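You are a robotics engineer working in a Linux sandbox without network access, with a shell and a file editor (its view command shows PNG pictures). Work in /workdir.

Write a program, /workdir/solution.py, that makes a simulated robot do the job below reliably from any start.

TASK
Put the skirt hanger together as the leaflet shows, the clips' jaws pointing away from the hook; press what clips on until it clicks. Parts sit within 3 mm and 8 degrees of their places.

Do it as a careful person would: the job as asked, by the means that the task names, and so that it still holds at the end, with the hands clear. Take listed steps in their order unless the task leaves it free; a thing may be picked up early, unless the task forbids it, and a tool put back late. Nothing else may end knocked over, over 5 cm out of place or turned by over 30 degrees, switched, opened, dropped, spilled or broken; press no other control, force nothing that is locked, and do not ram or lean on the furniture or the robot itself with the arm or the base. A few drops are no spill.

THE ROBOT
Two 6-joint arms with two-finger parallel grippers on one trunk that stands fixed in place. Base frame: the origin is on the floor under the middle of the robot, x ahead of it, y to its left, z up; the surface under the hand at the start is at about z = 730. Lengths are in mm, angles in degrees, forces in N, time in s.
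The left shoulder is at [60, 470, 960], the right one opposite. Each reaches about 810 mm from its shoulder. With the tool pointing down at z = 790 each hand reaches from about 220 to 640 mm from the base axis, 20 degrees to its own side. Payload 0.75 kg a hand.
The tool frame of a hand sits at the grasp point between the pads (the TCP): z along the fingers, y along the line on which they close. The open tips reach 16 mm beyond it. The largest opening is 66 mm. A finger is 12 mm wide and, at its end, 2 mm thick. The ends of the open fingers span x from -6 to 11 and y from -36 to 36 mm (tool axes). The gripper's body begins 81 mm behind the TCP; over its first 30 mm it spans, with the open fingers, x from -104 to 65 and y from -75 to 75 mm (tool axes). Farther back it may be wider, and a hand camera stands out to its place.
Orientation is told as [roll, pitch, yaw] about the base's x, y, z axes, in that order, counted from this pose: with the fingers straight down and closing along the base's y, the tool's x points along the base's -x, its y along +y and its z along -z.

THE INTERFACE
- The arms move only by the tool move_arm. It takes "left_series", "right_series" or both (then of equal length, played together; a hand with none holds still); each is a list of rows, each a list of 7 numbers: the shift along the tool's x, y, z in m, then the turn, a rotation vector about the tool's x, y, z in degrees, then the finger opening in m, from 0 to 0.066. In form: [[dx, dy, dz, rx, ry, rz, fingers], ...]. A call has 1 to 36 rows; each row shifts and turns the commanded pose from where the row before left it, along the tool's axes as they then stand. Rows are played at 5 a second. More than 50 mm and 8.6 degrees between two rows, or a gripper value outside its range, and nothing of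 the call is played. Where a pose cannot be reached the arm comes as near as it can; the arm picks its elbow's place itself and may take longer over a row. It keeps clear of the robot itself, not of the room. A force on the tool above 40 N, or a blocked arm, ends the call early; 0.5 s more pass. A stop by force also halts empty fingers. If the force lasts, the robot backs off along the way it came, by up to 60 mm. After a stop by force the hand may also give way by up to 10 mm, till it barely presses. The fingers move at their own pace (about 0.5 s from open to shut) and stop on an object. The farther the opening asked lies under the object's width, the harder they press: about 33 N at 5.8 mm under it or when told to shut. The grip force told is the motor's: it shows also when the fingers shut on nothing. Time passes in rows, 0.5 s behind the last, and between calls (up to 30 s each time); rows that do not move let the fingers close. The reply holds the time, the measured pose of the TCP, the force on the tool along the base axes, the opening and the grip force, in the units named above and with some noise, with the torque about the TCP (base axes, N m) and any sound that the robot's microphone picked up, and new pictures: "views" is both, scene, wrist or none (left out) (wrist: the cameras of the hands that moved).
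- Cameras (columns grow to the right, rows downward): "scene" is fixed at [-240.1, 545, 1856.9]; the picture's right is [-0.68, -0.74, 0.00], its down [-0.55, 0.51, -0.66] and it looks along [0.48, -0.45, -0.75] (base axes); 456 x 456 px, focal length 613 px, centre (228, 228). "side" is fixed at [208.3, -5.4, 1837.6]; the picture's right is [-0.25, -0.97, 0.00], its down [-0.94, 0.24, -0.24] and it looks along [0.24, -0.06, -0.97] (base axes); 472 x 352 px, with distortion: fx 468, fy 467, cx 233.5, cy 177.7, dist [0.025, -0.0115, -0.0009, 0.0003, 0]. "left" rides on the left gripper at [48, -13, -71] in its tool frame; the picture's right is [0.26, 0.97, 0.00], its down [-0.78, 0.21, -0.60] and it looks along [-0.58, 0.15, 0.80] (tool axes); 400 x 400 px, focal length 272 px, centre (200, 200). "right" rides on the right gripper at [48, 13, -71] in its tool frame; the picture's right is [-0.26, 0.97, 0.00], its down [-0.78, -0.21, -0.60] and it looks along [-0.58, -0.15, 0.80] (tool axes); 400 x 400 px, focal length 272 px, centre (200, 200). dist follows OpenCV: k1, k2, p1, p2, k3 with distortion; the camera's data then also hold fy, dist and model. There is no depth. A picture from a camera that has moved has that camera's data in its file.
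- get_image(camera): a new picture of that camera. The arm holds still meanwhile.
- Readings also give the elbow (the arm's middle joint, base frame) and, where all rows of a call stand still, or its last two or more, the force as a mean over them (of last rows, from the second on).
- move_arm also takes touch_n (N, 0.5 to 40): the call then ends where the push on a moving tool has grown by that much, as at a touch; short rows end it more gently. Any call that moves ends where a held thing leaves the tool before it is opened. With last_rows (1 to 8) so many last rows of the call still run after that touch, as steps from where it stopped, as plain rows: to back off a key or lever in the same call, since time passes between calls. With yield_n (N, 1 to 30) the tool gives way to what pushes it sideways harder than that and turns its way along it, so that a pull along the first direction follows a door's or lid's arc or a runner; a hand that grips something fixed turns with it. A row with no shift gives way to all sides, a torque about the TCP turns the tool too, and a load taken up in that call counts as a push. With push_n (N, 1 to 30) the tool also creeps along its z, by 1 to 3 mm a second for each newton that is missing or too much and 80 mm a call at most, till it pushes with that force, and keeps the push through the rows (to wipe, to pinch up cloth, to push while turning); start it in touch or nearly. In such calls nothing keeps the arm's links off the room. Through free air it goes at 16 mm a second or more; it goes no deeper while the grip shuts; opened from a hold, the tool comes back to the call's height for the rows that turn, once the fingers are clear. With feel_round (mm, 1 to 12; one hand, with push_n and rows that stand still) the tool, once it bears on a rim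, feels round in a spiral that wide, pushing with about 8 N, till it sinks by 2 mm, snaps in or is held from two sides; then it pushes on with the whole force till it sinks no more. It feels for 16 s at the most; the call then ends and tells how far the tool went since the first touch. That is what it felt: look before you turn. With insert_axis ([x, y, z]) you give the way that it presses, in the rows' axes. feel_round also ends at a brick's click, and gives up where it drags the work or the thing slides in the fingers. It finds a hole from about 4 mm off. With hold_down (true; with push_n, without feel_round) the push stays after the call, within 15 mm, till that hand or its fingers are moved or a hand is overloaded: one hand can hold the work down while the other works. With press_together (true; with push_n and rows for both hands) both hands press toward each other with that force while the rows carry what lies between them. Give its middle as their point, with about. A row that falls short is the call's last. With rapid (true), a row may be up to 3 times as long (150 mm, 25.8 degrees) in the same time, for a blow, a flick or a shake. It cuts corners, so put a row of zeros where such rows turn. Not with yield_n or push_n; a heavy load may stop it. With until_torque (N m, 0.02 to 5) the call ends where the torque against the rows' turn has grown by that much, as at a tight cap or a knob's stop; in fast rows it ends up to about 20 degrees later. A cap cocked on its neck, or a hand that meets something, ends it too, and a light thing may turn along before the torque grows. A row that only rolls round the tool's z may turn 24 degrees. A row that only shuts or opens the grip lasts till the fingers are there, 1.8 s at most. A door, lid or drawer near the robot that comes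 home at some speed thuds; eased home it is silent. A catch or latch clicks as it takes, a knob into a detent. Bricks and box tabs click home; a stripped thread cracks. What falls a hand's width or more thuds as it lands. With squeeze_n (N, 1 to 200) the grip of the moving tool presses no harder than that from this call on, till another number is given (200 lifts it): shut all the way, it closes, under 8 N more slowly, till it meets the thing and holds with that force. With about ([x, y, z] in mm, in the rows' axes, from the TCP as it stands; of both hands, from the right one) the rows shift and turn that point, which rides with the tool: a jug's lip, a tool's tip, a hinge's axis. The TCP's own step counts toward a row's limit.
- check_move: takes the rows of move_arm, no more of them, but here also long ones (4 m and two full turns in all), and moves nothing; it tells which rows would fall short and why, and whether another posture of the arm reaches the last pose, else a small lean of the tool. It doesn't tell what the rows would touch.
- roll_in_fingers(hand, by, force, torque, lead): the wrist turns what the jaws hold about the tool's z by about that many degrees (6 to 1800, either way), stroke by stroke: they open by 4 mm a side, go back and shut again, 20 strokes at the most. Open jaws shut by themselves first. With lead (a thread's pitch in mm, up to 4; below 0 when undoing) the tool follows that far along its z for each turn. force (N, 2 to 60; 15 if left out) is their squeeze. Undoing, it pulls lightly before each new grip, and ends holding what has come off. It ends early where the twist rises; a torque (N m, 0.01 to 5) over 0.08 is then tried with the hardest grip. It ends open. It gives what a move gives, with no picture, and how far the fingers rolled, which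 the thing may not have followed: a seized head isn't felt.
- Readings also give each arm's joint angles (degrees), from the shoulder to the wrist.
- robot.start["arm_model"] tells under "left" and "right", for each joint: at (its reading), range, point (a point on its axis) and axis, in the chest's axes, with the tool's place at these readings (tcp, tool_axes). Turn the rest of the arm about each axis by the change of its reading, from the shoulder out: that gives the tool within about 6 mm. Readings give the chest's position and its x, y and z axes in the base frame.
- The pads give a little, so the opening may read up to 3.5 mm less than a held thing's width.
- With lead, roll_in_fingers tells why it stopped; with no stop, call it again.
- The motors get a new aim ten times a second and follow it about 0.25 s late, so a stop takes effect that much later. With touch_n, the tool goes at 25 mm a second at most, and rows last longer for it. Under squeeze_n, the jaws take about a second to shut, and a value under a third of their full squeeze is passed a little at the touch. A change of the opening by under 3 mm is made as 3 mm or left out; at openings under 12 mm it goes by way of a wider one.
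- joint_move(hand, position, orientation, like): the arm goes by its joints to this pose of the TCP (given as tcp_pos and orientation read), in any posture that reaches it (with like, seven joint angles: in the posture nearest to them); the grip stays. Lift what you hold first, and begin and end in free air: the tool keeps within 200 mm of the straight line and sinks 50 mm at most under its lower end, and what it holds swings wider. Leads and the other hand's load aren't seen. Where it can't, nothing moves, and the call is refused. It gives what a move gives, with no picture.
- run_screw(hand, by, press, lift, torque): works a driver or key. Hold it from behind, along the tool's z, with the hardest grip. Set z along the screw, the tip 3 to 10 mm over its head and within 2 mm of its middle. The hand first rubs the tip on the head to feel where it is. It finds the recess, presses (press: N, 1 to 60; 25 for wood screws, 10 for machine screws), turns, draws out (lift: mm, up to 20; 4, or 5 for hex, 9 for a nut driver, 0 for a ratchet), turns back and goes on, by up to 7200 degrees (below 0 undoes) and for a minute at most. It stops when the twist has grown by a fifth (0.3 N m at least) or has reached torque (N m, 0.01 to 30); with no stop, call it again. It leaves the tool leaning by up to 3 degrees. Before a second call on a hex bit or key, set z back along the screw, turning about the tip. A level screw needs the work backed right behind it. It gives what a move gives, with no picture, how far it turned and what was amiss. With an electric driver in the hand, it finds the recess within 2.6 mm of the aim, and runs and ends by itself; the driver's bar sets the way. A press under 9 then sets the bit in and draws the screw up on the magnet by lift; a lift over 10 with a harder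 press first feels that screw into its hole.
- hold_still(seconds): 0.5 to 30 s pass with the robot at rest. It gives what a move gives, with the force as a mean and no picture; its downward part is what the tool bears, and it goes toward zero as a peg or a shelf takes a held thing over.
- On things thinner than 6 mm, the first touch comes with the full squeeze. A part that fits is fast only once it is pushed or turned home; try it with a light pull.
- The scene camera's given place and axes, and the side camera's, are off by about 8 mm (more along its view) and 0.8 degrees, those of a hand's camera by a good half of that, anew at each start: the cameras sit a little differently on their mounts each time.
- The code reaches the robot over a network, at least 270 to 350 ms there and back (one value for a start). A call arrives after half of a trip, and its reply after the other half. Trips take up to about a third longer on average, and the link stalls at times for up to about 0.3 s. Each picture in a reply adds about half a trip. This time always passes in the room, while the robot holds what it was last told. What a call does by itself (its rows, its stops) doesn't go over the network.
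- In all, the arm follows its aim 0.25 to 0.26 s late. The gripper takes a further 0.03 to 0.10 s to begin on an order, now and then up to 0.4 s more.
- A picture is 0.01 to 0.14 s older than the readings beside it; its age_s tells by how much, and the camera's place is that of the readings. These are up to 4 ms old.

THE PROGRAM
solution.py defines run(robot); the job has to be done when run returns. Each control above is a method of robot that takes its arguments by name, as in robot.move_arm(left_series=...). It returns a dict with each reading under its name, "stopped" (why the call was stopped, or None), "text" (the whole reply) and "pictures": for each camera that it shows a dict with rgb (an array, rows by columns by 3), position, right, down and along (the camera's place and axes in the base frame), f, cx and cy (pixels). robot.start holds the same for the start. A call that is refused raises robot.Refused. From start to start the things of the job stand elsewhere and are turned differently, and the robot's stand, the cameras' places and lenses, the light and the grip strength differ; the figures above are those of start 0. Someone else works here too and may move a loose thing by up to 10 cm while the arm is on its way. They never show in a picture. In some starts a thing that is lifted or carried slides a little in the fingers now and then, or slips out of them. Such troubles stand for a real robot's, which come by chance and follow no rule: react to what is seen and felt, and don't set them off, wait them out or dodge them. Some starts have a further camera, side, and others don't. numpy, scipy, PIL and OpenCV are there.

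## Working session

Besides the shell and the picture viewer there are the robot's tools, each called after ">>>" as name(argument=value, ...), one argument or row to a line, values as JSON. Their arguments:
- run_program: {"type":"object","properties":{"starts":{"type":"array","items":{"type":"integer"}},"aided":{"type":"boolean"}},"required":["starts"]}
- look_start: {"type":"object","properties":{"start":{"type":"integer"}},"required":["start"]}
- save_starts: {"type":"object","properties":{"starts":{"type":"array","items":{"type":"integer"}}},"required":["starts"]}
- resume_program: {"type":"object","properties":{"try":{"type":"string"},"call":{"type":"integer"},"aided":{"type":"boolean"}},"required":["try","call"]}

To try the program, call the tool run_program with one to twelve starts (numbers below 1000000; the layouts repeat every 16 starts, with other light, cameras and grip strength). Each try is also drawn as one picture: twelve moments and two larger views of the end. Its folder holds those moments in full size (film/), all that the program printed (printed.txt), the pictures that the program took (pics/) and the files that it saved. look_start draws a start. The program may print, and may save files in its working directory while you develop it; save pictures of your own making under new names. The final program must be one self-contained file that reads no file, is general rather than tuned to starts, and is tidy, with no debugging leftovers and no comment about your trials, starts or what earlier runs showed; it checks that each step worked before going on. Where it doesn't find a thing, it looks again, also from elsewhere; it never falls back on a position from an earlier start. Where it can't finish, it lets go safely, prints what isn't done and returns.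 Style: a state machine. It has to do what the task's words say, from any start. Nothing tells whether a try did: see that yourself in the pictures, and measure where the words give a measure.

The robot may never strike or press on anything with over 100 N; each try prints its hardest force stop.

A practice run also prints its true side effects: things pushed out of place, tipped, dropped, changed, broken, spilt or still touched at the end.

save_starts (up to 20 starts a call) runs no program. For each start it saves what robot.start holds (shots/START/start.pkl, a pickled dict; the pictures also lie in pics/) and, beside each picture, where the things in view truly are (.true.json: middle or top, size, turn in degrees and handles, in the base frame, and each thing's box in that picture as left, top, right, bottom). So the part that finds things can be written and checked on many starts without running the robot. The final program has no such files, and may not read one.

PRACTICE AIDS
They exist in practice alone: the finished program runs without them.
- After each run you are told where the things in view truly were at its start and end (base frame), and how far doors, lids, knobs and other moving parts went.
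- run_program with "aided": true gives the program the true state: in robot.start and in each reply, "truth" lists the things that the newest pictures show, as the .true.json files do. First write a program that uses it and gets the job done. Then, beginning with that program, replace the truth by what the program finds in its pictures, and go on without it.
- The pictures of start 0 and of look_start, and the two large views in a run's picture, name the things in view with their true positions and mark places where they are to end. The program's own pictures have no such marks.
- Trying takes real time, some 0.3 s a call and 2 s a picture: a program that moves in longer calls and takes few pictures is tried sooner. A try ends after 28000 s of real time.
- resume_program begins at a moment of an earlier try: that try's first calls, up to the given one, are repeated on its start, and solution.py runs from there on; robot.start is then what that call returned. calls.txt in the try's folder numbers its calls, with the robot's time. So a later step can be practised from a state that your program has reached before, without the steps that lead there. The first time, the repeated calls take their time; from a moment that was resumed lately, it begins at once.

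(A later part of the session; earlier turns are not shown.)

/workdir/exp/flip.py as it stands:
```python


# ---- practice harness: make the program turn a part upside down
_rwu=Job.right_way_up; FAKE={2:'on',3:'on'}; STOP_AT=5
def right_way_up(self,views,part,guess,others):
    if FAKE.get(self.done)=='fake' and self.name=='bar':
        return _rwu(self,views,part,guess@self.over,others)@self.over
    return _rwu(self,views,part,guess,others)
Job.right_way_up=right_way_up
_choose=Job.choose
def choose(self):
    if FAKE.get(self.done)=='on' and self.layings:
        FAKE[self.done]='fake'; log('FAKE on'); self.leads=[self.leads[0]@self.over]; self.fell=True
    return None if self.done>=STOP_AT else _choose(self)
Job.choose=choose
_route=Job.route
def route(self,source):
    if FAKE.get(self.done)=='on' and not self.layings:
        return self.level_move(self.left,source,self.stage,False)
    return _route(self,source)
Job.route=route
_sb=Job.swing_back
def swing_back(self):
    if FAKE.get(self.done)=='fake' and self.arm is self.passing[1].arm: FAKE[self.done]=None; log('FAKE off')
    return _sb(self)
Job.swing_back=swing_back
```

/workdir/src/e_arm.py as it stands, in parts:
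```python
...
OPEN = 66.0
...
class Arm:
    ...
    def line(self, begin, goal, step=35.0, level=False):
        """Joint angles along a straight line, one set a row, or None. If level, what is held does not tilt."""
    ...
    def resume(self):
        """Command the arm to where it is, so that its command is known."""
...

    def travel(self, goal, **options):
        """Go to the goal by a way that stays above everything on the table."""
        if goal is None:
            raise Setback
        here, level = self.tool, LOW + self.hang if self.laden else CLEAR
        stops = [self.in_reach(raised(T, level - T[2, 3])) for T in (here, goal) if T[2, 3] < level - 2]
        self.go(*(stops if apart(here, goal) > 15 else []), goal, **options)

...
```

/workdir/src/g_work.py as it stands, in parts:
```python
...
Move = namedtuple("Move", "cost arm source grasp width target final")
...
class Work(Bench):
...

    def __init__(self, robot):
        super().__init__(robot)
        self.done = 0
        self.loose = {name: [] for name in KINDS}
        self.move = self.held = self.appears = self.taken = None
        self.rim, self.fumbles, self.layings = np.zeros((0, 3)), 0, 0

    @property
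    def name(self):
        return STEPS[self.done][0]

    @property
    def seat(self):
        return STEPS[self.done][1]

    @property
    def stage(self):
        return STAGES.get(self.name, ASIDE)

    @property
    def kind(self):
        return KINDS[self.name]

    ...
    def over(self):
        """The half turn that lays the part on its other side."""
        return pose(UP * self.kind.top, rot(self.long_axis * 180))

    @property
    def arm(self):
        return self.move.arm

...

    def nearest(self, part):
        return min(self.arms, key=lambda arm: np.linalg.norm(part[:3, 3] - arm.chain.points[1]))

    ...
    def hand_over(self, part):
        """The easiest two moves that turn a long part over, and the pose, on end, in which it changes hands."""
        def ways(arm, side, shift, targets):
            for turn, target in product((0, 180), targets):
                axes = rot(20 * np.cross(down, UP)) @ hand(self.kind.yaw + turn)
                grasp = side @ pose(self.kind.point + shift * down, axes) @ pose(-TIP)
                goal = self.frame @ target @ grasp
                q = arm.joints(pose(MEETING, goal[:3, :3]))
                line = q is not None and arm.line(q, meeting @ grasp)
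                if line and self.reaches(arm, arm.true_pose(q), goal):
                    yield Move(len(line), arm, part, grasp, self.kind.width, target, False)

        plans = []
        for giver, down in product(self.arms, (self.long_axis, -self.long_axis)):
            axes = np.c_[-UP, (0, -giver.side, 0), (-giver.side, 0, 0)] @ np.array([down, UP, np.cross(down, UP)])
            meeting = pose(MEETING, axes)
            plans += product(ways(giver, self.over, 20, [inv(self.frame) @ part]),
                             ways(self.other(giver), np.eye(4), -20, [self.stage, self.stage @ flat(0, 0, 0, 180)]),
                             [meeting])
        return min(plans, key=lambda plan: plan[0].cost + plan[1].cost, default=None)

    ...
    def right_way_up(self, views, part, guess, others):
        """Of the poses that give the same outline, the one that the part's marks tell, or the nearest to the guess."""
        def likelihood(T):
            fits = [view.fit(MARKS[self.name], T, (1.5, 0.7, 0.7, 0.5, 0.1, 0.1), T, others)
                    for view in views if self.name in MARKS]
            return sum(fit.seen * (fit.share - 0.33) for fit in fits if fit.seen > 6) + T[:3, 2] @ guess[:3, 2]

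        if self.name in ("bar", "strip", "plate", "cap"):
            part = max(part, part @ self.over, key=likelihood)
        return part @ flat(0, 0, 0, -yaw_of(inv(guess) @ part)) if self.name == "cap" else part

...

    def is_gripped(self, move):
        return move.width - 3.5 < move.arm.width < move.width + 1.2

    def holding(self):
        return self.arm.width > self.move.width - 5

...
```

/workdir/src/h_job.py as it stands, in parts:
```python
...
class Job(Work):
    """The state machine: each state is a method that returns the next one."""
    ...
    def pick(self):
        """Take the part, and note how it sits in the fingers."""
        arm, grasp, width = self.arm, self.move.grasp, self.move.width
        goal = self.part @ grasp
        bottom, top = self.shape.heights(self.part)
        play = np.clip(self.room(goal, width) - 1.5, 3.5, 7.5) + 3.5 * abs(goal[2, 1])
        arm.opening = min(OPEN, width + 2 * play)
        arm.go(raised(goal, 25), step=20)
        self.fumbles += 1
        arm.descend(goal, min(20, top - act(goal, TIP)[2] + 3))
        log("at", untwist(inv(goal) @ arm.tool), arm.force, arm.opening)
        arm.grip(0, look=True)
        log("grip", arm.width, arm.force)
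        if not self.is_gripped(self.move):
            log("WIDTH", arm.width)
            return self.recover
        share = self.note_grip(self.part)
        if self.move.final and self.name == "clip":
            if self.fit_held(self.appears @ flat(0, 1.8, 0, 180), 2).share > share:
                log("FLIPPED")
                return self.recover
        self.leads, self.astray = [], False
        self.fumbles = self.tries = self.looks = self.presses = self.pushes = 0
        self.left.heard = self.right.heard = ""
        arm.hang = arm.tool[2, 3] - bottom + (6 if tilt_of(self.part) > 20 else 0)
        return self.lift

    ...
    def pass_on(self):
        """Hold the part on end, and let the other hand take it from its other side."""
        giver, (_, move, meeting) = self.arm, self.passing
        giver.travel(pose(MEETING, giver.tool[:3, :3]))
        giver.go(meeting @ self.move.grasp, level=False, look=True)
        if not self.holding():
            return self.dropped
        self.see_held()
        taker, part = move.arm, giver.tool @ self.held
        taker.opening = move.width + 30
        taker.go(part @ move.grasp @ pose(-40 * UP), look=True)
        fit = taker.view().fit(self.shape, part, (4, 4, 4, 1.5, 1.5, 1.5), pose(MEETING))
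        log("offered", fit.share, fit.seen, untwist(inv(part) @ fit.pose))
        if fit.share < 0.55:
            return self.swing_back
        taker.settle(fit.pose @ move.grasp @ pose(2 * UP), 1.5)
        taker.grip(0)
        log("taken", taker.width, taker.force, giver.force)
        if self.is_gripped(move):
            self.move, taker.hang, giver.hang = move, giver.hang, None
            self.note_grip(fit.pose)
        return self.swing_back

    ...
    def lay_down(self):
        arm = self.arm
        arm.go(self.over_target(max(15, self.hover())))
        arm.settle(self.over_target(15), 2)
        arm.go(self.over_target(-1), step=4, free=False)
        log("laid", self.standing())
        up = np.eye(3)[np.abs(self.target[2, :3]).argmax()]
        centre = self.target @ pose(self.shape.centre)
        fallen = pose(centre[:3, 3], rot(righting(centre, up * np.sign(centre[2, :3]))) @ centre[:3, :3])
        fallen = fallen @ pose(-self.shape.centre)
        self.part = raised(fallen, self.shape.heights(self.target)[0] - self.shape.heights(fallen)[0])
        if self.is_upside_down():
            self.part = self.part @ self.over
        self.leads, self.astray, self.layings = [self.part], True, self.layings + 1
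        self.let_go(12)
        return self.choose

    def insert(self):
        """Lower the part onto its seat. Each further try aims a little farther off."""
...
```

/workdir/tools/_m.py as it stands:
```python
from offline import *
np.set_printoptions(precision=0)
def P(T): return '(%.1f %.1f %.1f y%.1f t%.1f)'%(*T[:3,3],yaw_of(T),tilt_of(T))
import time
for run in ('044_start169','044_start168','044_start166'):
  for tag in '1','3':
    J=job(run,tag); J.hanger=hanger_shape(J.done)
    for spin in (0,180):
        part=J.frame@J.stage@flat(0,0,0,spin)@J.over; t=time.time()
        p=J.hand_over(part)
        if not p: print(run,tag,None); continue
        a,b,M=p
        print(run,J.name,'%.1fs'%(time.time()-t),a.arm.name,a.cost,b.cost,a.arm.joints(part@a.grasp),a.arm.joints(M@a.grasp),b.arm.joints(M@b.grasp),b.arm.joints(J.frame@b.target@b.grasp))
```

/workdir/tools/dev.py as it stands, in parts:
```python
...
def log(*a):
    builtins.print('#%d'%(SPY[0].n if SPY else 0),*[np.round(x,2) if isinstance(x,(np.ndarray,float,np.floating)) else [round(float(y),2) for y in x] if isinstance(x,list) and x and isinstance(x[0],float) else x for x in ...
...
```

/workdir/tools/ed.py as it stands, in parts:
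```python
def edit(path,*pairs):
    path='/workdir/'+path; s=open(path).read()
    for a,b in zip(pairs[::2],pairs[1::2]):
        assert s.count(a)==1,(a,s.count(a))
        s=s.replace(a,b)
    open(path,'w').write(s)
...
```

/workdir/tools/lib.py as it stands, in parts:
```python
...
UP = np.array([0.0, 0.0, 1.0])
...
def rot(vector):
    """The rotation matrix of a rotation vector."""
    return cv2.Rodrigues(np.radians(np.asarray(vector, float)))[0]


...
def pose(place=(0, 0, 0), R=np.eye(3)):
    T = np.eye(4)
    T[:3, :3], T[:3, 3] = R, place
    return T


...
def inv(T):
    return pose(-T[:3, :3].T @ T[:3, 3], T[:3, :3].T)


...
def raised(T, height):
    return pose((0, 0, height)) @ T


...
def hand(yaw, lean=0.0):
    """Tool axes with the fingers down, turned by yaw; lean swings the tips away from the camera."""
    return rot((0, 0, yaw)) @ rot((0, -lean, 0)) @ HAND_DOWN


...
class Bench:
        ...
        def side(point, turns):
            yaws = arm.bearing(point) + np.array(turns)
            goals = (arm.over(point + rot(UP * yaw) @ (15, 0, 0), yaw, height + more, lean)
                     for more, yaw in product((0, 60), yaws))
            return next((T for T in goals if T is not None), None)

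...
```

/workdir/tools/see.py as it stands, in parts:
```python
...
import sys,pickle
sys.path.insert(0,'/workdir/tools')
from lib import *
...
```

```bash
cd /workdir; python3 - <<'E'
import sys; sys.path.insert(0,'/workdir/tools')
from ed import *
g,h='src/g_work.py','src/h_job.py'
edit(g,'''            for turn, target in product((0, 180), targets):
                axes = rot(20 * np.cross(down, UP)) @ hand(self.kind.yaw + turn)
''','''            for turn, lean, target in product((0, 180), (20, 10), targets):
                axes = rot(lean * np.cross(down, UP)) @ hand(self.kind.yaw + turn)
''','yield Move(len(line), arm,','yield Move(len(line) - lean, arm,',
'return self.arm.width > self.move.width - 5','return self.arm.width > max(2, self.move.width - 5)',
'''        return pose(UP * self.kind.top, rot(self.long_axis * 180))
''','''        return self.roll(180)
''',
'''    def nearest(self, part):''','''    def roll(self, angle):
        """A turn of the part about its long middle line."""
        middle = pose(UP * self.kind.top / 2)
        return middle @ pose(R=rot(self.long_axis * angle)) @ inv(middle)

    def nearest(self, part):''')
edit(g,'''    @property
    def over(self):
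        """The half turn that lays the part on its other side."""
        return self.roll(180)

''','','part @ self.over, key','part @ self.roll(180), key','ways(giver, self.over, 20','ways(giver, self.roll(180), 20')
edit(h,'self.part = self.part @ self.over','self.part = self.part @ self.roll(180)',
'''        if not self.is_gripped(self.move):
            log("WIDTH"''','''        if self.name == "bar" and width == self.kind.width and self.is_gripped(arm, self.kind.top):  # it is on edge
            self.part, self.passing = raised(self.part @ self.roll(90), (width - self.kind.top) / 2), None
            self.move = self.move._replace(grasp=inv(self.part) @ goal, width=self.kind.top, final=False)
            log("ON EDGE")
        if not self.is_gripped(arm, self.move.width):
            log("WIDTH"''','if self.is_gripped(move):','if self.is_gripped(taker, move.width):',
'self.is_gripped(arm, self.kind.top)','arm.grips(self.kind.top)','self.is_gripped(arm, self.move.width)','arm.grips(self.move.width)','self.is_gripped(taker, move.width)','taker.grips(move.width)')
edit(g,'''    def is_gripped(self, move):
        return move.width - 3.5 < move.arm.width < move.width + 1.2

''','')
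edit('src/e_arm.py','''    def travel(self, goal, **options):''','''    def grips(self, width):
        return width - 3.5 < self.width < width + 1.2

    def travel(self, goal, **options):''')
E
sed -i 's/self\.over/self.roll(180)/g' exp/flip.py tools/_m.py; sed -i 's/J\.over/J.roll(180)/' tools/_m.py; tools/build.sh; python3 tools/_m.py | cut -c1-60 | tail -3
cat > exp/stage.py <<'E'


# ---- practice harness: the part has fallen onto the stage
_choose=Job.choose; FIRST=[]; STOP_AT=3
def choose(self):
    if not FIRST:
        FIRST.append(1)
        for a in self.arms: a.resume(); a.opening=OPEN
        self.loose[self.name]=[]; self.part=self.frame@self.stage; self.fell=self.astray=True
        return self.search
    return None if self.done>=STOP_AT else _choose(self)
Job.choose=choose
E
tools/build.sh runs/040_start147/mark_2.pkl exp/stage.py
```

```text
044_start166 bar 1.0s right 10 8 [ 49.  31. 113.  38.  25. -
044_start166 3 None
044_start166 3 None
```

>>> resume_program(
  try="043_start147",
  call=333,
  aided=true,
)

```text
start 147: the program ran to its end; ended at 1742 s after 174 calls; force stops 0; side effects: none; picture: runs/047_start147/film.png
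truly, at the start (base frame, mm): hanger frame middle [399.0, -101.0, 741.0], turned -87.0 degrees; clip bar middle [450.0, 180.0, 748.0], turned 0.0 degrees; clip bar middle [450.0, 223.0, 748.0], turned 0.0 degrees; clip bar middle [450.0, 266.0, 748.0], turned 0.0 degrees; side strip middle [450.0, 310.0, 747.0], turned -90.0 degrees; side strip middle [450.0, 356.0, 747.0], turned -90.0 degrees; skirt clip middle [335.0, -321.0, 745.0], turned -86.0 degrees; skirt clip middle [335.0, -394.0, 745.0], turned -95.0 degrees; skirt clip middle [335.0, -470.0, 745.0], turned -88.0 degrees; skirt clip middle [413.0, -321.0, 745.0], turned -86.0 degrees; skirt clip middle [413.0, -394.0, 745.0], turned -95.0 degrees; skirt clip middle [413.0, -470.0, 745.0], turned -88.0 degrees; hanger hook middle [534.0, -340.0, 746.0], turned -90.0 degrees; head plate middle [472.0, -455.0, 739.0], turned -90.0 degrees; size marker middle [523.0, -455.0, 743.0], turned -90.0 degrees; corner cap middle [575.0, -425.0, 742.0], turned 0.0 degrees
truly, at the end (base frame, mm): hanger frame middle [370.0, -100.0, 741.0], turned -90.0 degrees; clip bar middle [406.0, -100.0, 743.0], turned -90.0 degrees; clip bar middle [346.0, -100.0, 743.0], turned -90.0 degrees; clip bar middle [286.0, -100.0, 743.0], turned 90.0 degrees; side strip middle [450.0, 310.0, 747.0], turned -90.0 degrees; side strip middle [450.0, 356.0, 747.0], turned -90.0 degrees; skirt clip middle [335.0, -321.0, 745.0], turned -86.0 degrees; skirt clip middle [335.0, -394.0, 745.0], turned -95.0 degrees; skirt clip middle [335.0, -470.0, 745.0], turned -88.0 degrees; skirt clip middle [413.0, -321.0, 745.0], turned -86.0 degrees; skirt clip middle [413.0, -394.0, 745.0], turned -95.0 degrees; skirt clip middle [413.0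, -470.0, 745.0], turned -88.0 degrees; hanger hook middle [534.0, -340.0, 746.0], turned -90.0 degrees; head plate middle [472.0, -455.0, 739.0], turned -90.0 degrees; size marker middle [523.0, -455.0, 743.0], turned -90.0 degrees; corner cap middle [575.0, -425.0, 742.0], turned 0.0 degrees
```

```bash
cd /workdir && ls && wc -l src/*.py && awk 'length>120 {print FILENAME": "FNR}' src/*.py; diff -rq src /tmp/src_044; ls runs | tail -20; cat tools/build.sh; cat tools/final.py
```

```text
__pycache__
exp
final_040.py
pics
runs
shots
solution.py
src
start0
tools
v
   102 src/a_geom.py
   117 src/b_shapes.py
   120 src/c_parts.py
   266 src/d_vision.py
   363 src/e_arm.py
   254 src/f_bench.py
   383 src/g_work.py
   500 src/h_job.py
  2105 total
Files src/c_parts.py and /tmp/src_044/c_parts.py differ
Files src/e_arm.py and /tmp/src_044/e_arm.py differ
Files src/g_work.py and /tmp/src_044/g_work.py differ
Files src/h_job.py and /tmp/src_044/h_job.py differ
044_start160
044_start161
044_start162
044_start163
044_start164
044_start165
044_start166
044_start167
044_start168
044_start169
044_start170
044_start171
045_start172
045_start173
045_start174
045_start175
045_start176
045_start177
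046_start169
047_start147
#!/bin/bash
# usage: build.sh [mark file [extra file]] : development build
cd /workdir
cat src/*.py tools/dev.py $2 > solution.py
if [ -n "$1" ]; then echo "STATE='$(base64 -w0 $1)'" >> solution.py; fi
cat src/*.py > tools/lib.py
python3 -m py_compile solution.py
"""final.py [out]: src/*.py without the development statements"""
import ast,glob,sys
text=''.join(open(f).read() for f in sorted(glob.glob('/workdir/src/*.py')))
lines=text.split('\n'); drop=set()
for n in ast.walk(ast.parse(text)):
    if isinstance(n,ast.Expr) and isinstance(n.value,ast.Call) and isinstance(n.value.func,ast.Name) and n.value.func.id in('log','mark'):
        drop|=set(range(n.lineno-1,n.end_lineno))
out='\n'.join(l for i,l in enumerate(lines) if i not in drop)
tree=ast.parse(out)
for f in ast.walk(tree):
    if isinstance(f,ast.FunctionDef):
        st={n.id for n in ast.walk(f) if isinstance(n,ast.Name) and isinstance(n.ctx,ast.Store)}
        ld={n.id for n in ast.walk(f) if isinstance(n,ast.Name) and isinstance(n.ctx,ast.Load)}
        if st-ld-{'_'}: print('unused in',f.name,st-ld-{'_'})
names={n.id for n in ast.walk(tree) if isinstance(n,ast.Name) and isinstance(n.ctx,ast.Load)}|{n.attr for n in ast.walk(tree) if isinstance(n,ast.Attribute) and isinstance(n.ctx,ast.Load)}
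for n in ast.walk(tree):
    if isinstance(n,(ast.FunctionDef,ast.ClassDef)) and n.name not in names and n.name not in('run','__init__'): print('never used:',n.name)
    if isinstance(n,ast.Attribute) and isinstance(n.ctx,ast.Store) and n.attr not in names: print('never read:',n.attr)
for n in tree.body:
    if isinstance(n,ast.Assign):
        for t in ast.walk(n):
            if isinstance(t,ast.Name) and isinstance(t.ctx,ast.Store) and t.id not in names: print('never read:',t.id)
for w in('log','mark','P','TRUE','HOVER','WHERE'):
    if any(isinstance(n,ast.Name) and n.id==w for n in ast.walk(tree)): print('LEFT',w)
print('longest line',max(map(len,out.split('\n'))),'lines',out.count('\n'))
open(sys.argv[1] if len(sys.argv)>1 else '/workdir/solution.py','w').write(out)
```

```bash
cd /workdir && tail -60 runs/047_start147/out.txt | cut -c1-200
```

```text
#119 at [ 0.13 -0.38  0.46  0.15  0.01  0.04] [-2.2 -3.7  3.5] 20.6
#120 grip 5.0 [-1.5 -2.4  2. ]
#120 appears [ 0.27  0.74 -0.88 -0.03  1.02  0.32] 0.66
#120 STATE lift bar
#121 see frame right 141.5 0.98 [-1.82  0.82  0.04 -0.01 -0.03 -0.36]
#121 STATE carry bar
#122 held 0.92 103.5 [ 0.06 -0.15  0.28 -1.   -0.37  0.12] 5.0
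#122 see frame right 251.09 0.86 [ 1.2  -0.77 -0.06  0.   -0.01 -0.  ]
#122 STATE lay_down bar
#125 laid [ 1.39 -3.02  1.12  0.15  0.04 -0.3 ]
#127 STATE choose bar
#127 STATE inspect bar
#127 STATE study bar
#130 study 3 0.78 225.55 (316.7 -105.3 742.4 y40.2 t179.4) true(316 -102 734 y-90 t180)
#130 STATE approach bar
#130 RESCUE ('left', 9, '(316.5 -123.4 751.7 y-87.7 t159.8)', 11.8, '(1.6 -52.3 12.5 y139.6 t179.4)', '(19.8 -52.4 21.7 y3.0 t159.8)')
#132 STATE pick bar
#135 at [-1.35 -0.32 -0.7   0.06 -0.07  0.04] [-3.7  8.8  3. ] 26.86
#136 grip 10.9 [-1.4  3.6  2.5]
#136 appears [-0.27 -0.2  -0.69  0.27 -0.14  0.03] 0.76
#136 STATE lift bar
#137 see frame left 188.76 0.85 [-0.91  1.32 -0.23  0.04  0.05  0.1 ]
#137 STATE pass_on bar
#139 held 0.87 97.57 [ 0.16  0.07  0.11  0.44 -0.7   0.14] 10.9
#140 offered 0.8 213.85 [-0.77  0.08  1.14 -0.06 -0.93 -0.59]
#142 taken 10.9 [-5.8 -4.5  1.2] [ 5.4 -3.2 -4.4]
#143 appears [ 0.15  1.09 -0.5   0.24 -0.72  0.4 ] 0.76
#143 STATE swing_back bar
#147 STATE carry bar
#148 held 0.67 115.14 [ 3.41 -1.2   2.04 -0.3  -1.04 -0.15] 10.9
#148 see frame right 409.75 0.81 [ 0.94 -0.39 -0.11 -0.25 -0.12  0.15]
#148 STATE lay_down bar
#151 laid [-1.29  1.8   0.5   0.38  0.32 -0.04]
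#153 STATE choose bar
#153 STATE inspect bar
#153 move right 1.39 (316.1 -103.9 737.1 y89.6 t0.0) (3.8 0.0 14.2 y0.0 t180.0) True
#154 inspect 0.87 303.32 (316.7 -102.2 737.2 y89.7 t0.4) true(316 -100 738 y90 t0)
#154 level (316.7 -102.4 737.3 y89.6 t0.1) 12.39 0
#154 STATE pick bar
#157 at [ 0.64 -0.44  0.3   0.03  0.02 -0.16] [-0.5 -1.7  2.3] 26.8
#158 grip 10.9 [1.5 0.9 5.2]
#158 appears [-1.   -0.17  0.18 -0.07 -0.08  0.06] 0.87
#158 STATE lift bar
#159 STATE carry bar
#160 held 0.79 126.87 [-0.83 -0.1   0.57  0.04  0.11  0.14] 10.9
#160 see frame right 456.03 0.8 [-0.07  0.22  0.28  0.14 -0.09 -0.22]
#160 see frame right 213.48 0.87 [-0.11 -0.52 -0.29  0.04  0.09  0.04]
#160 STATE insert bar
#167 hover [ 0.2  -0.62 17.49 -0.19 -0.11 -0.07] bias(-1.1 -0.5 0.2 y-0.1)
#168 probe [-0.29  0.31  6.99 -0.09  0.09  0.04] [0.1 0.3 1.4]
#169 down [-0.05  0.13  0.28 -0.08  0.09  0.05] [-3.8 -5.5  6.1]
#169 STATE press bar
#170 press [ 0.38 -0.29  0.17 -0.18 -0.02  0.05] [-1.1 -2.6 14. ]
#171 IN bar 0
#173 STATE check bar
#174 see frame right 579.5 0.77 [ 0.49  1.2   0.15  0.02 -0.05 -0.06]
#174 CHECK bar 0.86 [ 0.99  0.17 -0.31  0.03 -0.52 -0.05] true(286 -100 738 y90 t0)
#174 MARK 3 t= 1741.6 cpu 119
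#174 STATE choose strip
#174 END 3 t= 1741.6 cpu 119
```

```bash
cd /workdir && rm -rf /tmp/src_047 && cp -r src /tmp/src_047 && cat src/g_work.py
```

```text
# ---------------------------------------------------------------------------- the parts and their ways

# stuff, lying, top: what a part looks like, at what height it is laid out, and how tall it is.
# period: the turn after which it is the same again.
# point, yaw, width: where and how turned the fingers' ends take it for its seat, and how wide it is there.
# play: how far from that point it may be taken just to be moved.
# ahead: how far the hand moves toward its camera's side to look straight down on what has to fit.
# aside, high: how far sideways, and how high over the table, the part is held to see the seat past it.
# rim, on: how high above its seat the part is when it just touches what it goes onto, and at most when it has gone on.
# middle, span: its holes or the ends of its slot lie at middle - span and middle + span.
# clicks: whether it clips on.
Kind = namedtuple("Kind", "stuff lying top period point yaw width play ahead aside high rim on middle span clicks")
KINDS = {
    "bar": Kind(STEEL, TRAY + 8, 5.4, 180, (0, 0, -1.5), 0, 11.8, (25, 0), 106, 18, 38, 13.1, 3.8, 0, (135, 0), False),
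    "strip": Kind(BROWN, TRAY + 8, 8.8, 180, (0, 0, 2.5), 90, 18, (0, 25), -28, 22, 33, 7.4, 3.8, 0, (0, 60), True),
    "clip": Kind(PINK, TRAY, 17.5, 360, (0, 0.9, 4), 0, 47, (0, 11), -20, 0, 32, 10.5, 5, 10.5, (12, 0), True),
    "hook": Kind(DARK, TRAY + 8, 7, 360, (0, -43, 2), 90, 54, (0, 0), -28, 0, 33, 13.4, 6, -43, (16, 0), False),
    "plate": Kind(BROWN, TRAY, 8.6, 180, (0, 0, 2.5), 0, 23.8, (18, 0), -20, 28, 34, 5.2, 3.3, 0, (16, 0), True),
    "marker": Kind(YELLOW, TRAY, 16.8, 180, (0, 0, 7), 90, 25.7, (0, 0), -22, 0, 37, 11.8, 6, 0, (0, 10), True),
    "cap": Kind(DARK, TRAY, 14, 30, (0, 0, 4), 0, 21.7, (0, 0), -25, 0, 32, 7.8, 4.7, 0, (0, 0), True)}

# The leaflet's steps: each part and its seat on the frame.
STEPS = ([("bar", flat(0, y, 7.6)) for y in BAR_YS]
         + [("strip", flat(k * LEG_X, BAR_YS[1], 13)) for k in (1, -1)]
         + [("clip", flat(k * CLIP_X, y - 10.5, 2.5)) for y in BAR_YS for k in (-1, 1)]
         + [("hook", flat(0, RAIL_Y + 43, 7.8)), ("plate", flat(0, RAIL_Y, 16)), ("marker", flat(0, 114, 4.2))]
         + [("cap", flat(k * LEG_X, RAIL_Y, 7.8)) for k in (-1, 1)])

# Where a part is laid down to be taken anew: the long ones on the frame, where both hands reach, the others beside it.
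STAGES = {"bar": flat(0, -54, 7.6), "strip": flat(-111, BAR_YS[1], 13)}
ASIDE = flat(85, 148, 0, 90)
MEETING = np.array([420.0, 0.0, 930.0])  # where a long part that is to be turned over changes hands

# An arm takes a part at the source with a grasp and brings it to a target on the frame, which is its seat if final.
Move = namedtuple("Move", "cost arm source grasp width target final")


def hanger_shape(count):
    """The frame after so many steps. Until the plate holds it, the hook droops and is no guide to the frame's place."""
    shape, droop = frame_shape(), pose((0, -32, 0), rot((-7, 0, 0))) @ pose((0, 32, 0))
    for k, (name, seat) in enumerate(STEPS[:count], 1):
        fast = name != "hook" or k < count
        shape.add(SHAPES[name], seat if fast else seat @ droop, fast)
    return shape


def lookalikes(parts, stuff):
    """The corners of each block of those parts that are made of the stuff."""
    return [act(T, corners) for name, T in parts if KINDS[name].stuff == stuff for *_, corners in SHAPES[name].blocks]


class Work(Bench):
    """What is known of the parts, how the next one can be moved, and how it is seen."""

    def __init__(self, robot):
        super().__init__(robot)
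        self.done = 0
        self.loose = {name: [] for name in KINDS}
        self.move = self.held = self.appears = self.taken = None
        self.rim, self.fumbles, self.layings = np.zeros((0, 3)), 0, 0

    @property
    def name(self):
        return STEPS[self.done][0]

    @property
    def seat(self):
        return STEPS[self.done][1]

    @property
    def stage(self):
        return STAGES.get(self.name, ASIDE)

    @property
    def kind(self):
        return KINDS[self.name]

    @property
    def shape(self):
        return SHAPES[self.name]

    @property
    def box(self):
        return np.array([*self.shape.size[:2], self.kind.top])

    @property
    def long_axis(self):
        return np.eye(3)[self.shape.size[:2].argmax()]

    @property
    def arm(self):
        return self.move.arm

    @property
    def target(self):
        return self.frame @ self.move.target

    @property
    def placed(self):
        return [(name, self.frame @ seat) for name, seat in STEPS[:self.done]]

    @property
    def lying(self):
        return [(name, T) for name, poses in self.loose.items() for T in poses]

    def roll(self, angle):
        """A turn of the part about its long middle line."""
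        middle = pose(UP * self.kind.top / 2)
        return middle @ pose(R=rot(self.long_axis * angle)) @ inv(middle)

    def nearest(self, part):
        return min(self.arms, key=lambda arm: np.linalg.norm(part[:3, 3] - arm.chain.points[1]))

    # ------------------------------------------------------------------------ choosing moves

    def reaches(self, arm, start, goal):
        """Tells whether the arm can carry a part from one pose of its tool to another."""
        begin, end = (raised(T, LOW + 20 - T[2, 3]) for T in (start, goal))
        return (all(arm.joints(T, margin=3) is not None for T in (goal, drawn_back(goal, 10)))
                and all(arm.joints(T) is not None for T in (begin, drawn_back(start, 12)))
                and arm.line(arm.joints(begin), end, level=True) is not None)

    def lookout(self, arm, tool, aside=0.0):
        """The tool's pose shifted so that the camera looks straight down on the part's place, as far as it reaches."""
        along = unit(tool[:3, 0] * (1, 1, 0))
        ahead = self.kind.ahead - 36 * (tool[:3, 2] @ along)
        goals = (pose(along * shift + np.cross(along, UP) * aside * arm.side) @ tool for shift in (ahead, 0.6 * ahead))
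        return next((T for T in goals if arm.joints(raised(T, CLEAR - T[2, 3]), margin=4) is not None
                     and arm.joints(T, margin=4) is not None), tool)

    def room(self, tool, width):
        """How far the fingers may stand off a part on each side before they meet something."""
        near = [act(inv(tool) @ T, SHAPES[name].points) for name, T in self.lying if 8 < apart(T, tool) < 160]
        x, y, z = np.vstack([*near, act(inv(tool), self.rim), act(inv(tool) @ self.frame, self.hanger.points)]).T
        up = TIP[2] - z
        beside = (up > -1) & (x > -3 - 0.36 * up) & (x < 11 + 0.2 * up)
        return (np.abs(y) - 2.1 - 0.44 * up)[beside].min(initial=99) - width / 2

    def cramp(self, tool, width):
        """The cost of a grasp for want of room. After vain tries, chance has a say so that another one is taken."""
        vain = self.fumbles + max(0, self.layings - 2)
        return 4 * max(0, 5 - self.room(tool, width)) + 12 * vain * self.random.random()

    def easiest(self, moves):
        return next((m for m in sorted(moves, key=lambda m: m.cost)
                     if self.reaches(m.arm, m.source @ m.grasp, self.frame @ m.target @ m.grasp)), None)

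    def level_move(self, arm, source, target, final):
        """The easiest way for an arm to take the upright part from a pose to a place on the frame, or None."""
        kind, moves = self.kind, []
        spins = [flat(0, 0, 0, spin) for spin in range(0, 360, kind.period)]

        def strains(poses, base, grasp):
            qs = [(T, arm.joints(base @ T @ grasp)) for T in poses]
            return [(T, 2 * max(0, 12 - arm.chain.margin(q)) + 0.02 * abs(q[5])) for T, q in qs if q is not None]

        def poor_view(tool):
            return 0.4 * max(0, abs(kind.ahead) - 20 - apart(self.lookout(arm, raised(tool, 25)), tool))

        for turn, lean in product((0, 180)[:1 + (len(spins) < 3)], (0, 8, -8, 16, -16, 24, -24, 32)):
            grasp = pinch(kind.point, kind.yaw + turn, lean)
            starts = [(T, cost + self.cramp(T @ grasp, kind.width))
                      for T, cost in strains([source @ spin for spin in spins], np.eye(4), grasp)]
            goals = [(T, cost + poor_view(self.frame @ T @ grasp))
                     for T, cost in strains([target @ spin for spin in spins], self.frame, grasp)]
            moves += [Move(abs(lean) + a + b, arm, start, grasp, kind.width, goal, final)
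                      for (start, a), (goal, b) in product(starts, goals)]
        return self.easiest(moves)

    def route(self, source):
        """The first move on the upright part's easiest way to its seat, or None."""
        stage, moves = self.frame @ self.stage, []
        for arm in self.arms:
            moves.append(self.level_move(arm, source, self.seat, True))
            if self.name in STAGES and apart(source, stage) > 30:
                first = self.level_move(arm, source, self.stage, False)
                second = first and self.level_move(self.other(arm), stage, self.seat, True)
                moves.append(second and first._replace(cost=12 + 0.2 * first.cost + second.cost))
        return min(filter(None, moves), key=lambda m: m.cost, default=None)

    def holds(self, part):
        """Grasps of the part however it lies, each with the width between the pads and a cost."""
        size, play = self.box, np.array([*self.kind.play, 0])
        middle, up = np.array([*self.kind.point[:2], size[2] / 2]), part[2, :3]
        for axis, sense, shift, depth in product(np.eye(3), (1, -1), (0, 1, -1), (0.75, 0.1, -0.25)):
            width, slant = size @ axis, abs(up @ axis)
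            if width > 56 or slant > 0.62 or shift and not np.cross(play, axis).any():
                continue
            down = unit(axis * (up @ axis) - up)
            half = (size / 2 / np.maximum(np.abs(down), 0.01)).min()
            axes = np.c_[np.cross(sense * axis, down), sense * axis, down]
            for lean in (0, 20, -20, 38, -38) if half * (1 + depth) > 4.5 else ():
                tips = middle + shift * play + down * (depth * half - 0.06 * abs(lean))
                grasp = pose(tips, axes @ rot((0, lean, 0))) @ pose(-TIP)
                if act(part, tips)[2] - slant * (width / 2 + 4) > TABLE - 2.5:
                    yield grasp, width, self.cramp(part @ grasp, width) + 8 * (abs(shift) + 0.75 - depth)

    def rests(self, part):
        """Poses at the stage from which the part falls upright, or onto a face nearer to that, each with a cost."""
        size = self.box
        for up in np.vstack([np.eye(3), -np.eye(3)]):
            turn, tall = righting(part, up), size @ np.abs(up)
            angle = np.linalg.norm(turn) if part[2, :3] @ up > -0.7 else np.inf
            wide = size[np.abs(np.cross(up, turn @ part[:3, :3])).argmax()]
            for short in (0, min(angle, 1.25 * np.degrees(np.arctan2(wide, tall)) - 27)) if angle < 180 else ():
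                heading = yaw_of(pose(R=rot(turn)) @ part)
                R = rot(unit(turn) * (angle - max(0, short))) @ part[:3, :3]
                for spin in range(0, 360, 180 if size.max() > 100 else 45):
                    T = pose(R=rot(UP * (spin - heading)) @ R) @ pose(-self.shape.centre)
                    yield self.stage @ raised(T, -self.shape.heights(T)[0]), (1 - up[2]) * (70 + tall) + 0.3 * short

    def asides(self, arm, source, grasp, width, cost, rests):
        """The moves that bring the part with a grasp to one of the rests."""
        tilts = [(target, price, 180 - tilt_of(target @ grasp)) for target, price in rests]
        cost += 0.01 * (180 - tilt_of(source @ grasp)) ** 2
        return [Move(cost + price + 0.01 * tilt ** 2, arm, source, grasp, width, target, False)
                for target, price, tilt in tilts if tilt < 48]

    def rescue(self, part):
        """The easiest way to lay aside a part that lies askew, has tumbled or is hemmed in, or None."""
        if self.name == "cap":
            part = part @ flat(0, 0, 0, np.degrees(np.arctan2(-part[2, 0], part[2, 1])))
        rests = list(self.rests(part))
        return self.easiest(move for grasp, width, cost in self.holds(part) for arm in self.arms
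                            if arm.joints(part @ grasp, margin=4) is not None
                            for move in self.asides(arm, part, grasp, width, cost, rests))

    def hand_over(self, part):
        """The easiest two moves that turn a long part over, and the pose, on end, in which it changes hands."""
        def ways(arm, side, shift, targets):
            for turn, lean, target in product((0, 180), (20, 10), targets):
                axes = rot(lean * np.cross(down, UP)) @ hand(self.kind.yaw + turn)
                grasp = side @ pose(self.kind.point + shift * down, axes) @ pose(-TIP)
                goal = self.frame @ target @ grasp
                q = arm.joints(pose(MEETING, goal[:3, :3]))
                line = q is not None and arm.line(q, meeting @ grasp)
                if line and self.reaches(arm, arm.true_pose(q), goal):
                    yield Move(len(line) - lean, arm, part, grasp, self.kind.width, target, False)

        plans = []
        for giver, down in product(self.arms, (self.long_axis, -self.long_axis)):
            axes = np.c_[-UP, (0, -giver.side, 0), (-giver.side, 0, 0)] @ np.array([down, UP, np.cross(down, UP)])
            meeting = pose(MEETING, axes)
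            plans += product(ways(giver, self.roll(180), 20, [inv(self.frame) @ part]),
                             ways(self.other(giver), np.eye(4), -20, [self.stage, self.stage @ flat(0, 0, 0, 180)]),
                             [meeting])
        return min(plans, key=lambda plan: plan[0].cost + plan[1].cost, default=None)

    # ------------------------------------------------------------------------ seeing the part

    def fit_lying(self, views, guess, attempts, others=()):
        """Fit the part near a guess: level if that will do, else tilted, else tumbled. It may lie either way round."""
        for view in views:
            view.blind |= view.covered(lookalikes(self.placed, self.kind.stuff), 4)
        shape, random = self.shape, self.random
        centre, length = pose(shape.centre), shape.size[:2].max()
        along = self.long_axis
        turns = {"clip": (0, 180), "marker": (0, 90), "cap": range(0, 180, 30)}.get(self.name, (0,))
        level = pose(act(guess, shape.centre), rot(righting(guess, UP)) @ guess[:3, :3])

        def merit(fit):
            return fit.share - 0.1 * ramp(tilt_of(fit.pose), 3, 6)

        best = max((fit_views(views, shape, guess @ centre @ flat(0, 0, 0, turn) @ inv(centre), (5, 5, 3, 0.7, 0.7, 4),
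                              pose(act(guess, self.kind.point)), others) for turn in turns[:2]), key=merit)
        seen = best.seen
        for attempt in range(attempts):
            if merit(best) > (0.86 if attempt < 16 else 0.72):
                break
            views = views[1:] + views[:1]
            tilts = np.where(along, 15, min(20, 1200 / length)) * (1, 1, 0) * (attempt >= 16)
            roll = random.uniform(-180, 180) if attempt >= 32 and (length < 100 or attempt % 2) else 0
            R = rot(UP * random.choice(turns)) @ rot(random.normal(size=3) * tilts) @ rot(along * roll)
            middle = level @ pose(random.normal(size=3) * (3 + along * length / 18), R)
            sight = unit(views[0].camera[:3, 3] - middle[:3, 3]) if len(views) == 1 else UP
            rise = TABLE + random.uniform(0, 13) - shape.heights(middle @ inv(centre))[0]
            middle = pose(sight * rise / sight[2]) @ middle
            fit = fit_views(views, shape, middle @ inv(centre), (6, 6, 5, *(0.7 + tilts / 2 + 5 * UP)), middle, others)
            low = shape.heights(fit.pose)[0] - TABLE
            if merit(fit) > merit(best) + 0.03 and fit.seen > 0.6 * seen and -6 < low < 28:
                best = fit
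        return best._replace(pose=self.right_way_up(views, best.pose, guess, others))

    def right_way_up(self, views, part, guess, others):
        """Of the poses that give the same outline, the one that the part's marks tell, or the nearest to the guess."""
        def likelihood(T):
            fits = [view.fit(MARKS[self.name], T, (1.5, 0.7, 0.7, 0.5, 0.1, 0.1), T, others)
                    for view in views if self.name in MARKS]
            return sum(fit.seen * (fit.share - 0.33) for fit in fits if fit.seen > 6) + T[:3, 2] @ guess[:3, 2]

        if self.name in ("bar", "strip", "plate", "cap"):
            part = max(part, part @ self.roll(180), key=likelihood)
        return part @ flat(0, 0, 0, -yaw_of(inv(guess) @ part)) if self.name == "cap" else part

    def lies_flat(self, part):
        return tilt_of(part) < min(5, 630 / self.shape.size.max())

    def flatten(self, view, part, others):
        """The exact pose of a part that lies flat."""
        floors = TABLE, TRAY, self.kind.lying, self.frame[2, 3] + self.stage[2, 3]
        floor = min(floors, key=lambda z: abs(z - part[2, 3]))
        return view.fit(self.shape, levelled(part, 0.35 * floor + 0.65 * part[2, 3]), (2, 2, 0.1, 0.1, 0.1, 1),
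                        pose(act(view.camera, (0, 0, 90))), others).pose

    def find_rim(self, view, part):
        """Take note of a tray's rim near the part: it is where the green ends."""
        xs, ys = (part[k, 3] + np.arange(-70, 71, 2) for k in (0, 1))
        cells = np.dstack([*np.meshgrid(xs, ys), np.full((71, 71), TRAY_RIM)])
        points = act(inv(view.camera), cells)
        uv = view.pixels(points)
        shown = view.shows(points) & (view.sample(view.covered([act(part, self.shape.corners)], 3), uv) == 0)
        green = (shown & (view.sample(view.looks_like(GREEN), uv) > 0.5)).astype(np.uint8)
        tray = np.zeros_like(green)
        if green.sum() > 60:
            cv2.fillConvexPoly(tray, cv2.convexHull(cv2.findNonZero(green)), 1)
        outside = (shown & (tray == 0)).astype(np.uint8)
        self.rim = cells[cv2.dilate(outside, np.ones((5, 5), np.uint8)) & tray > 0]

    def is_staged(self, part):
        return apart(part, self.frame @ self.stage) < 15

    def miss(self, part):
        """How far beside and how far above their seats the holes of the part are."""
        holes = np.outer((-1, 1), (*self.kind.span, 0)) + (0, self.kind.middle, 0)
        seen = act(inv(self.frame @ self.seat) @ part, holes)
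        off = min((seen[::k] - holes for k in (1, -1)[:1 + (self.kind.period < 360)]), key=np.linalg.norm)
        return np.abs(off[:, :2]).max(), off[:, 2].max()

    def fit_held(self, guess, slack=1.0):
        arm = self.arm
        return arm.view().fit(self.shape, arm.tool @ guess, np.array((1.5, 0.5, 1.5, 0.4, 1.5, 0.5)) * slack,
                              arm.tool @ pose(TIP))

    def note_grip(self, part):
        """Take note of how the part, which was at this pose, sits in the shut fingers. Tells how well that fits."""
        tips, grasp = self.arm.tool @ pose(TIP), self.move.grasp @ pose(TIP)
        off = untwist(inv(tips) @ part @ grasp) * (1, 0, 1, 0, 1, 0)
        held = self.appears = pose(TIP) @ twist(off) @ inv(grasp)
        for _ in range(2):
            fit = self.fit_held(self.appears)
            self.appears = inv(self.arm.tool) @ fit.pose
        off = untwist(pose(-TIP) @ self.appears @ inv(held) @ pose(TIP))
        log("appears", off, fit.share)
        self.held = flat(*TIP, off[5]) @ pose(-TIP) @ held
        self.taken = self.held, self.appears
        return fit.share

    def holding(self):
        return self.arm.width > max(2, self.move.width - 5)

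    def see_held(self):
        """Take note of how far the part has slid since it was taken. Tells whether it was seen."""
        fit = self.fit_held(self.appears)
        if fit.share < 0.7:
            fit = max(fit, self.fit_held(self.appears, 4), key=lambda f: f.share)
        if fit.share < 0.45:
            log("UNSEEN", fit.share)
            return False
        self.appears = inv(self.arm.tool) @ fit.pose
        sight = pose(TIP - 3 * UP, rot((0, -27, 0)))
        slide = untwist(inv(sight) @ self.appears @ inv(self.taken[1]) @ sight)
        log("held", fit.share, fit.seen, slide, self.arm.width)
        slide *= np.abs(slide) > (0.7, 0.7, 2, 1.5, 0.8, 1)
        self.held = sight @ twist(slide) @ inv(sight) @ self.taken[0]
        return True

    def over_target(self, height, offset=np.eye(4)):
        """The tool's pose that has the held part so high over its target."""
        return raised(self.target @ offset, height) @ inv(self.held)

    def hover(self):
        """How high over its target the held part is clear of the hanger."""
        return self.kind.high - self.shape.heights(self.move.target)[0]

    def standing(self):
        """The held part's pose in its target's frame, taken at the fingers."""
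        point = pose((*self.kind.point[:2], 0))
        return untwist(inv(self.target @ point) @ self.arm.tool @ self.held @ point)

    def clicked(self):
        return any(sound in arm.heard for arm in self.arms for sound in ("snap", "click"))
```

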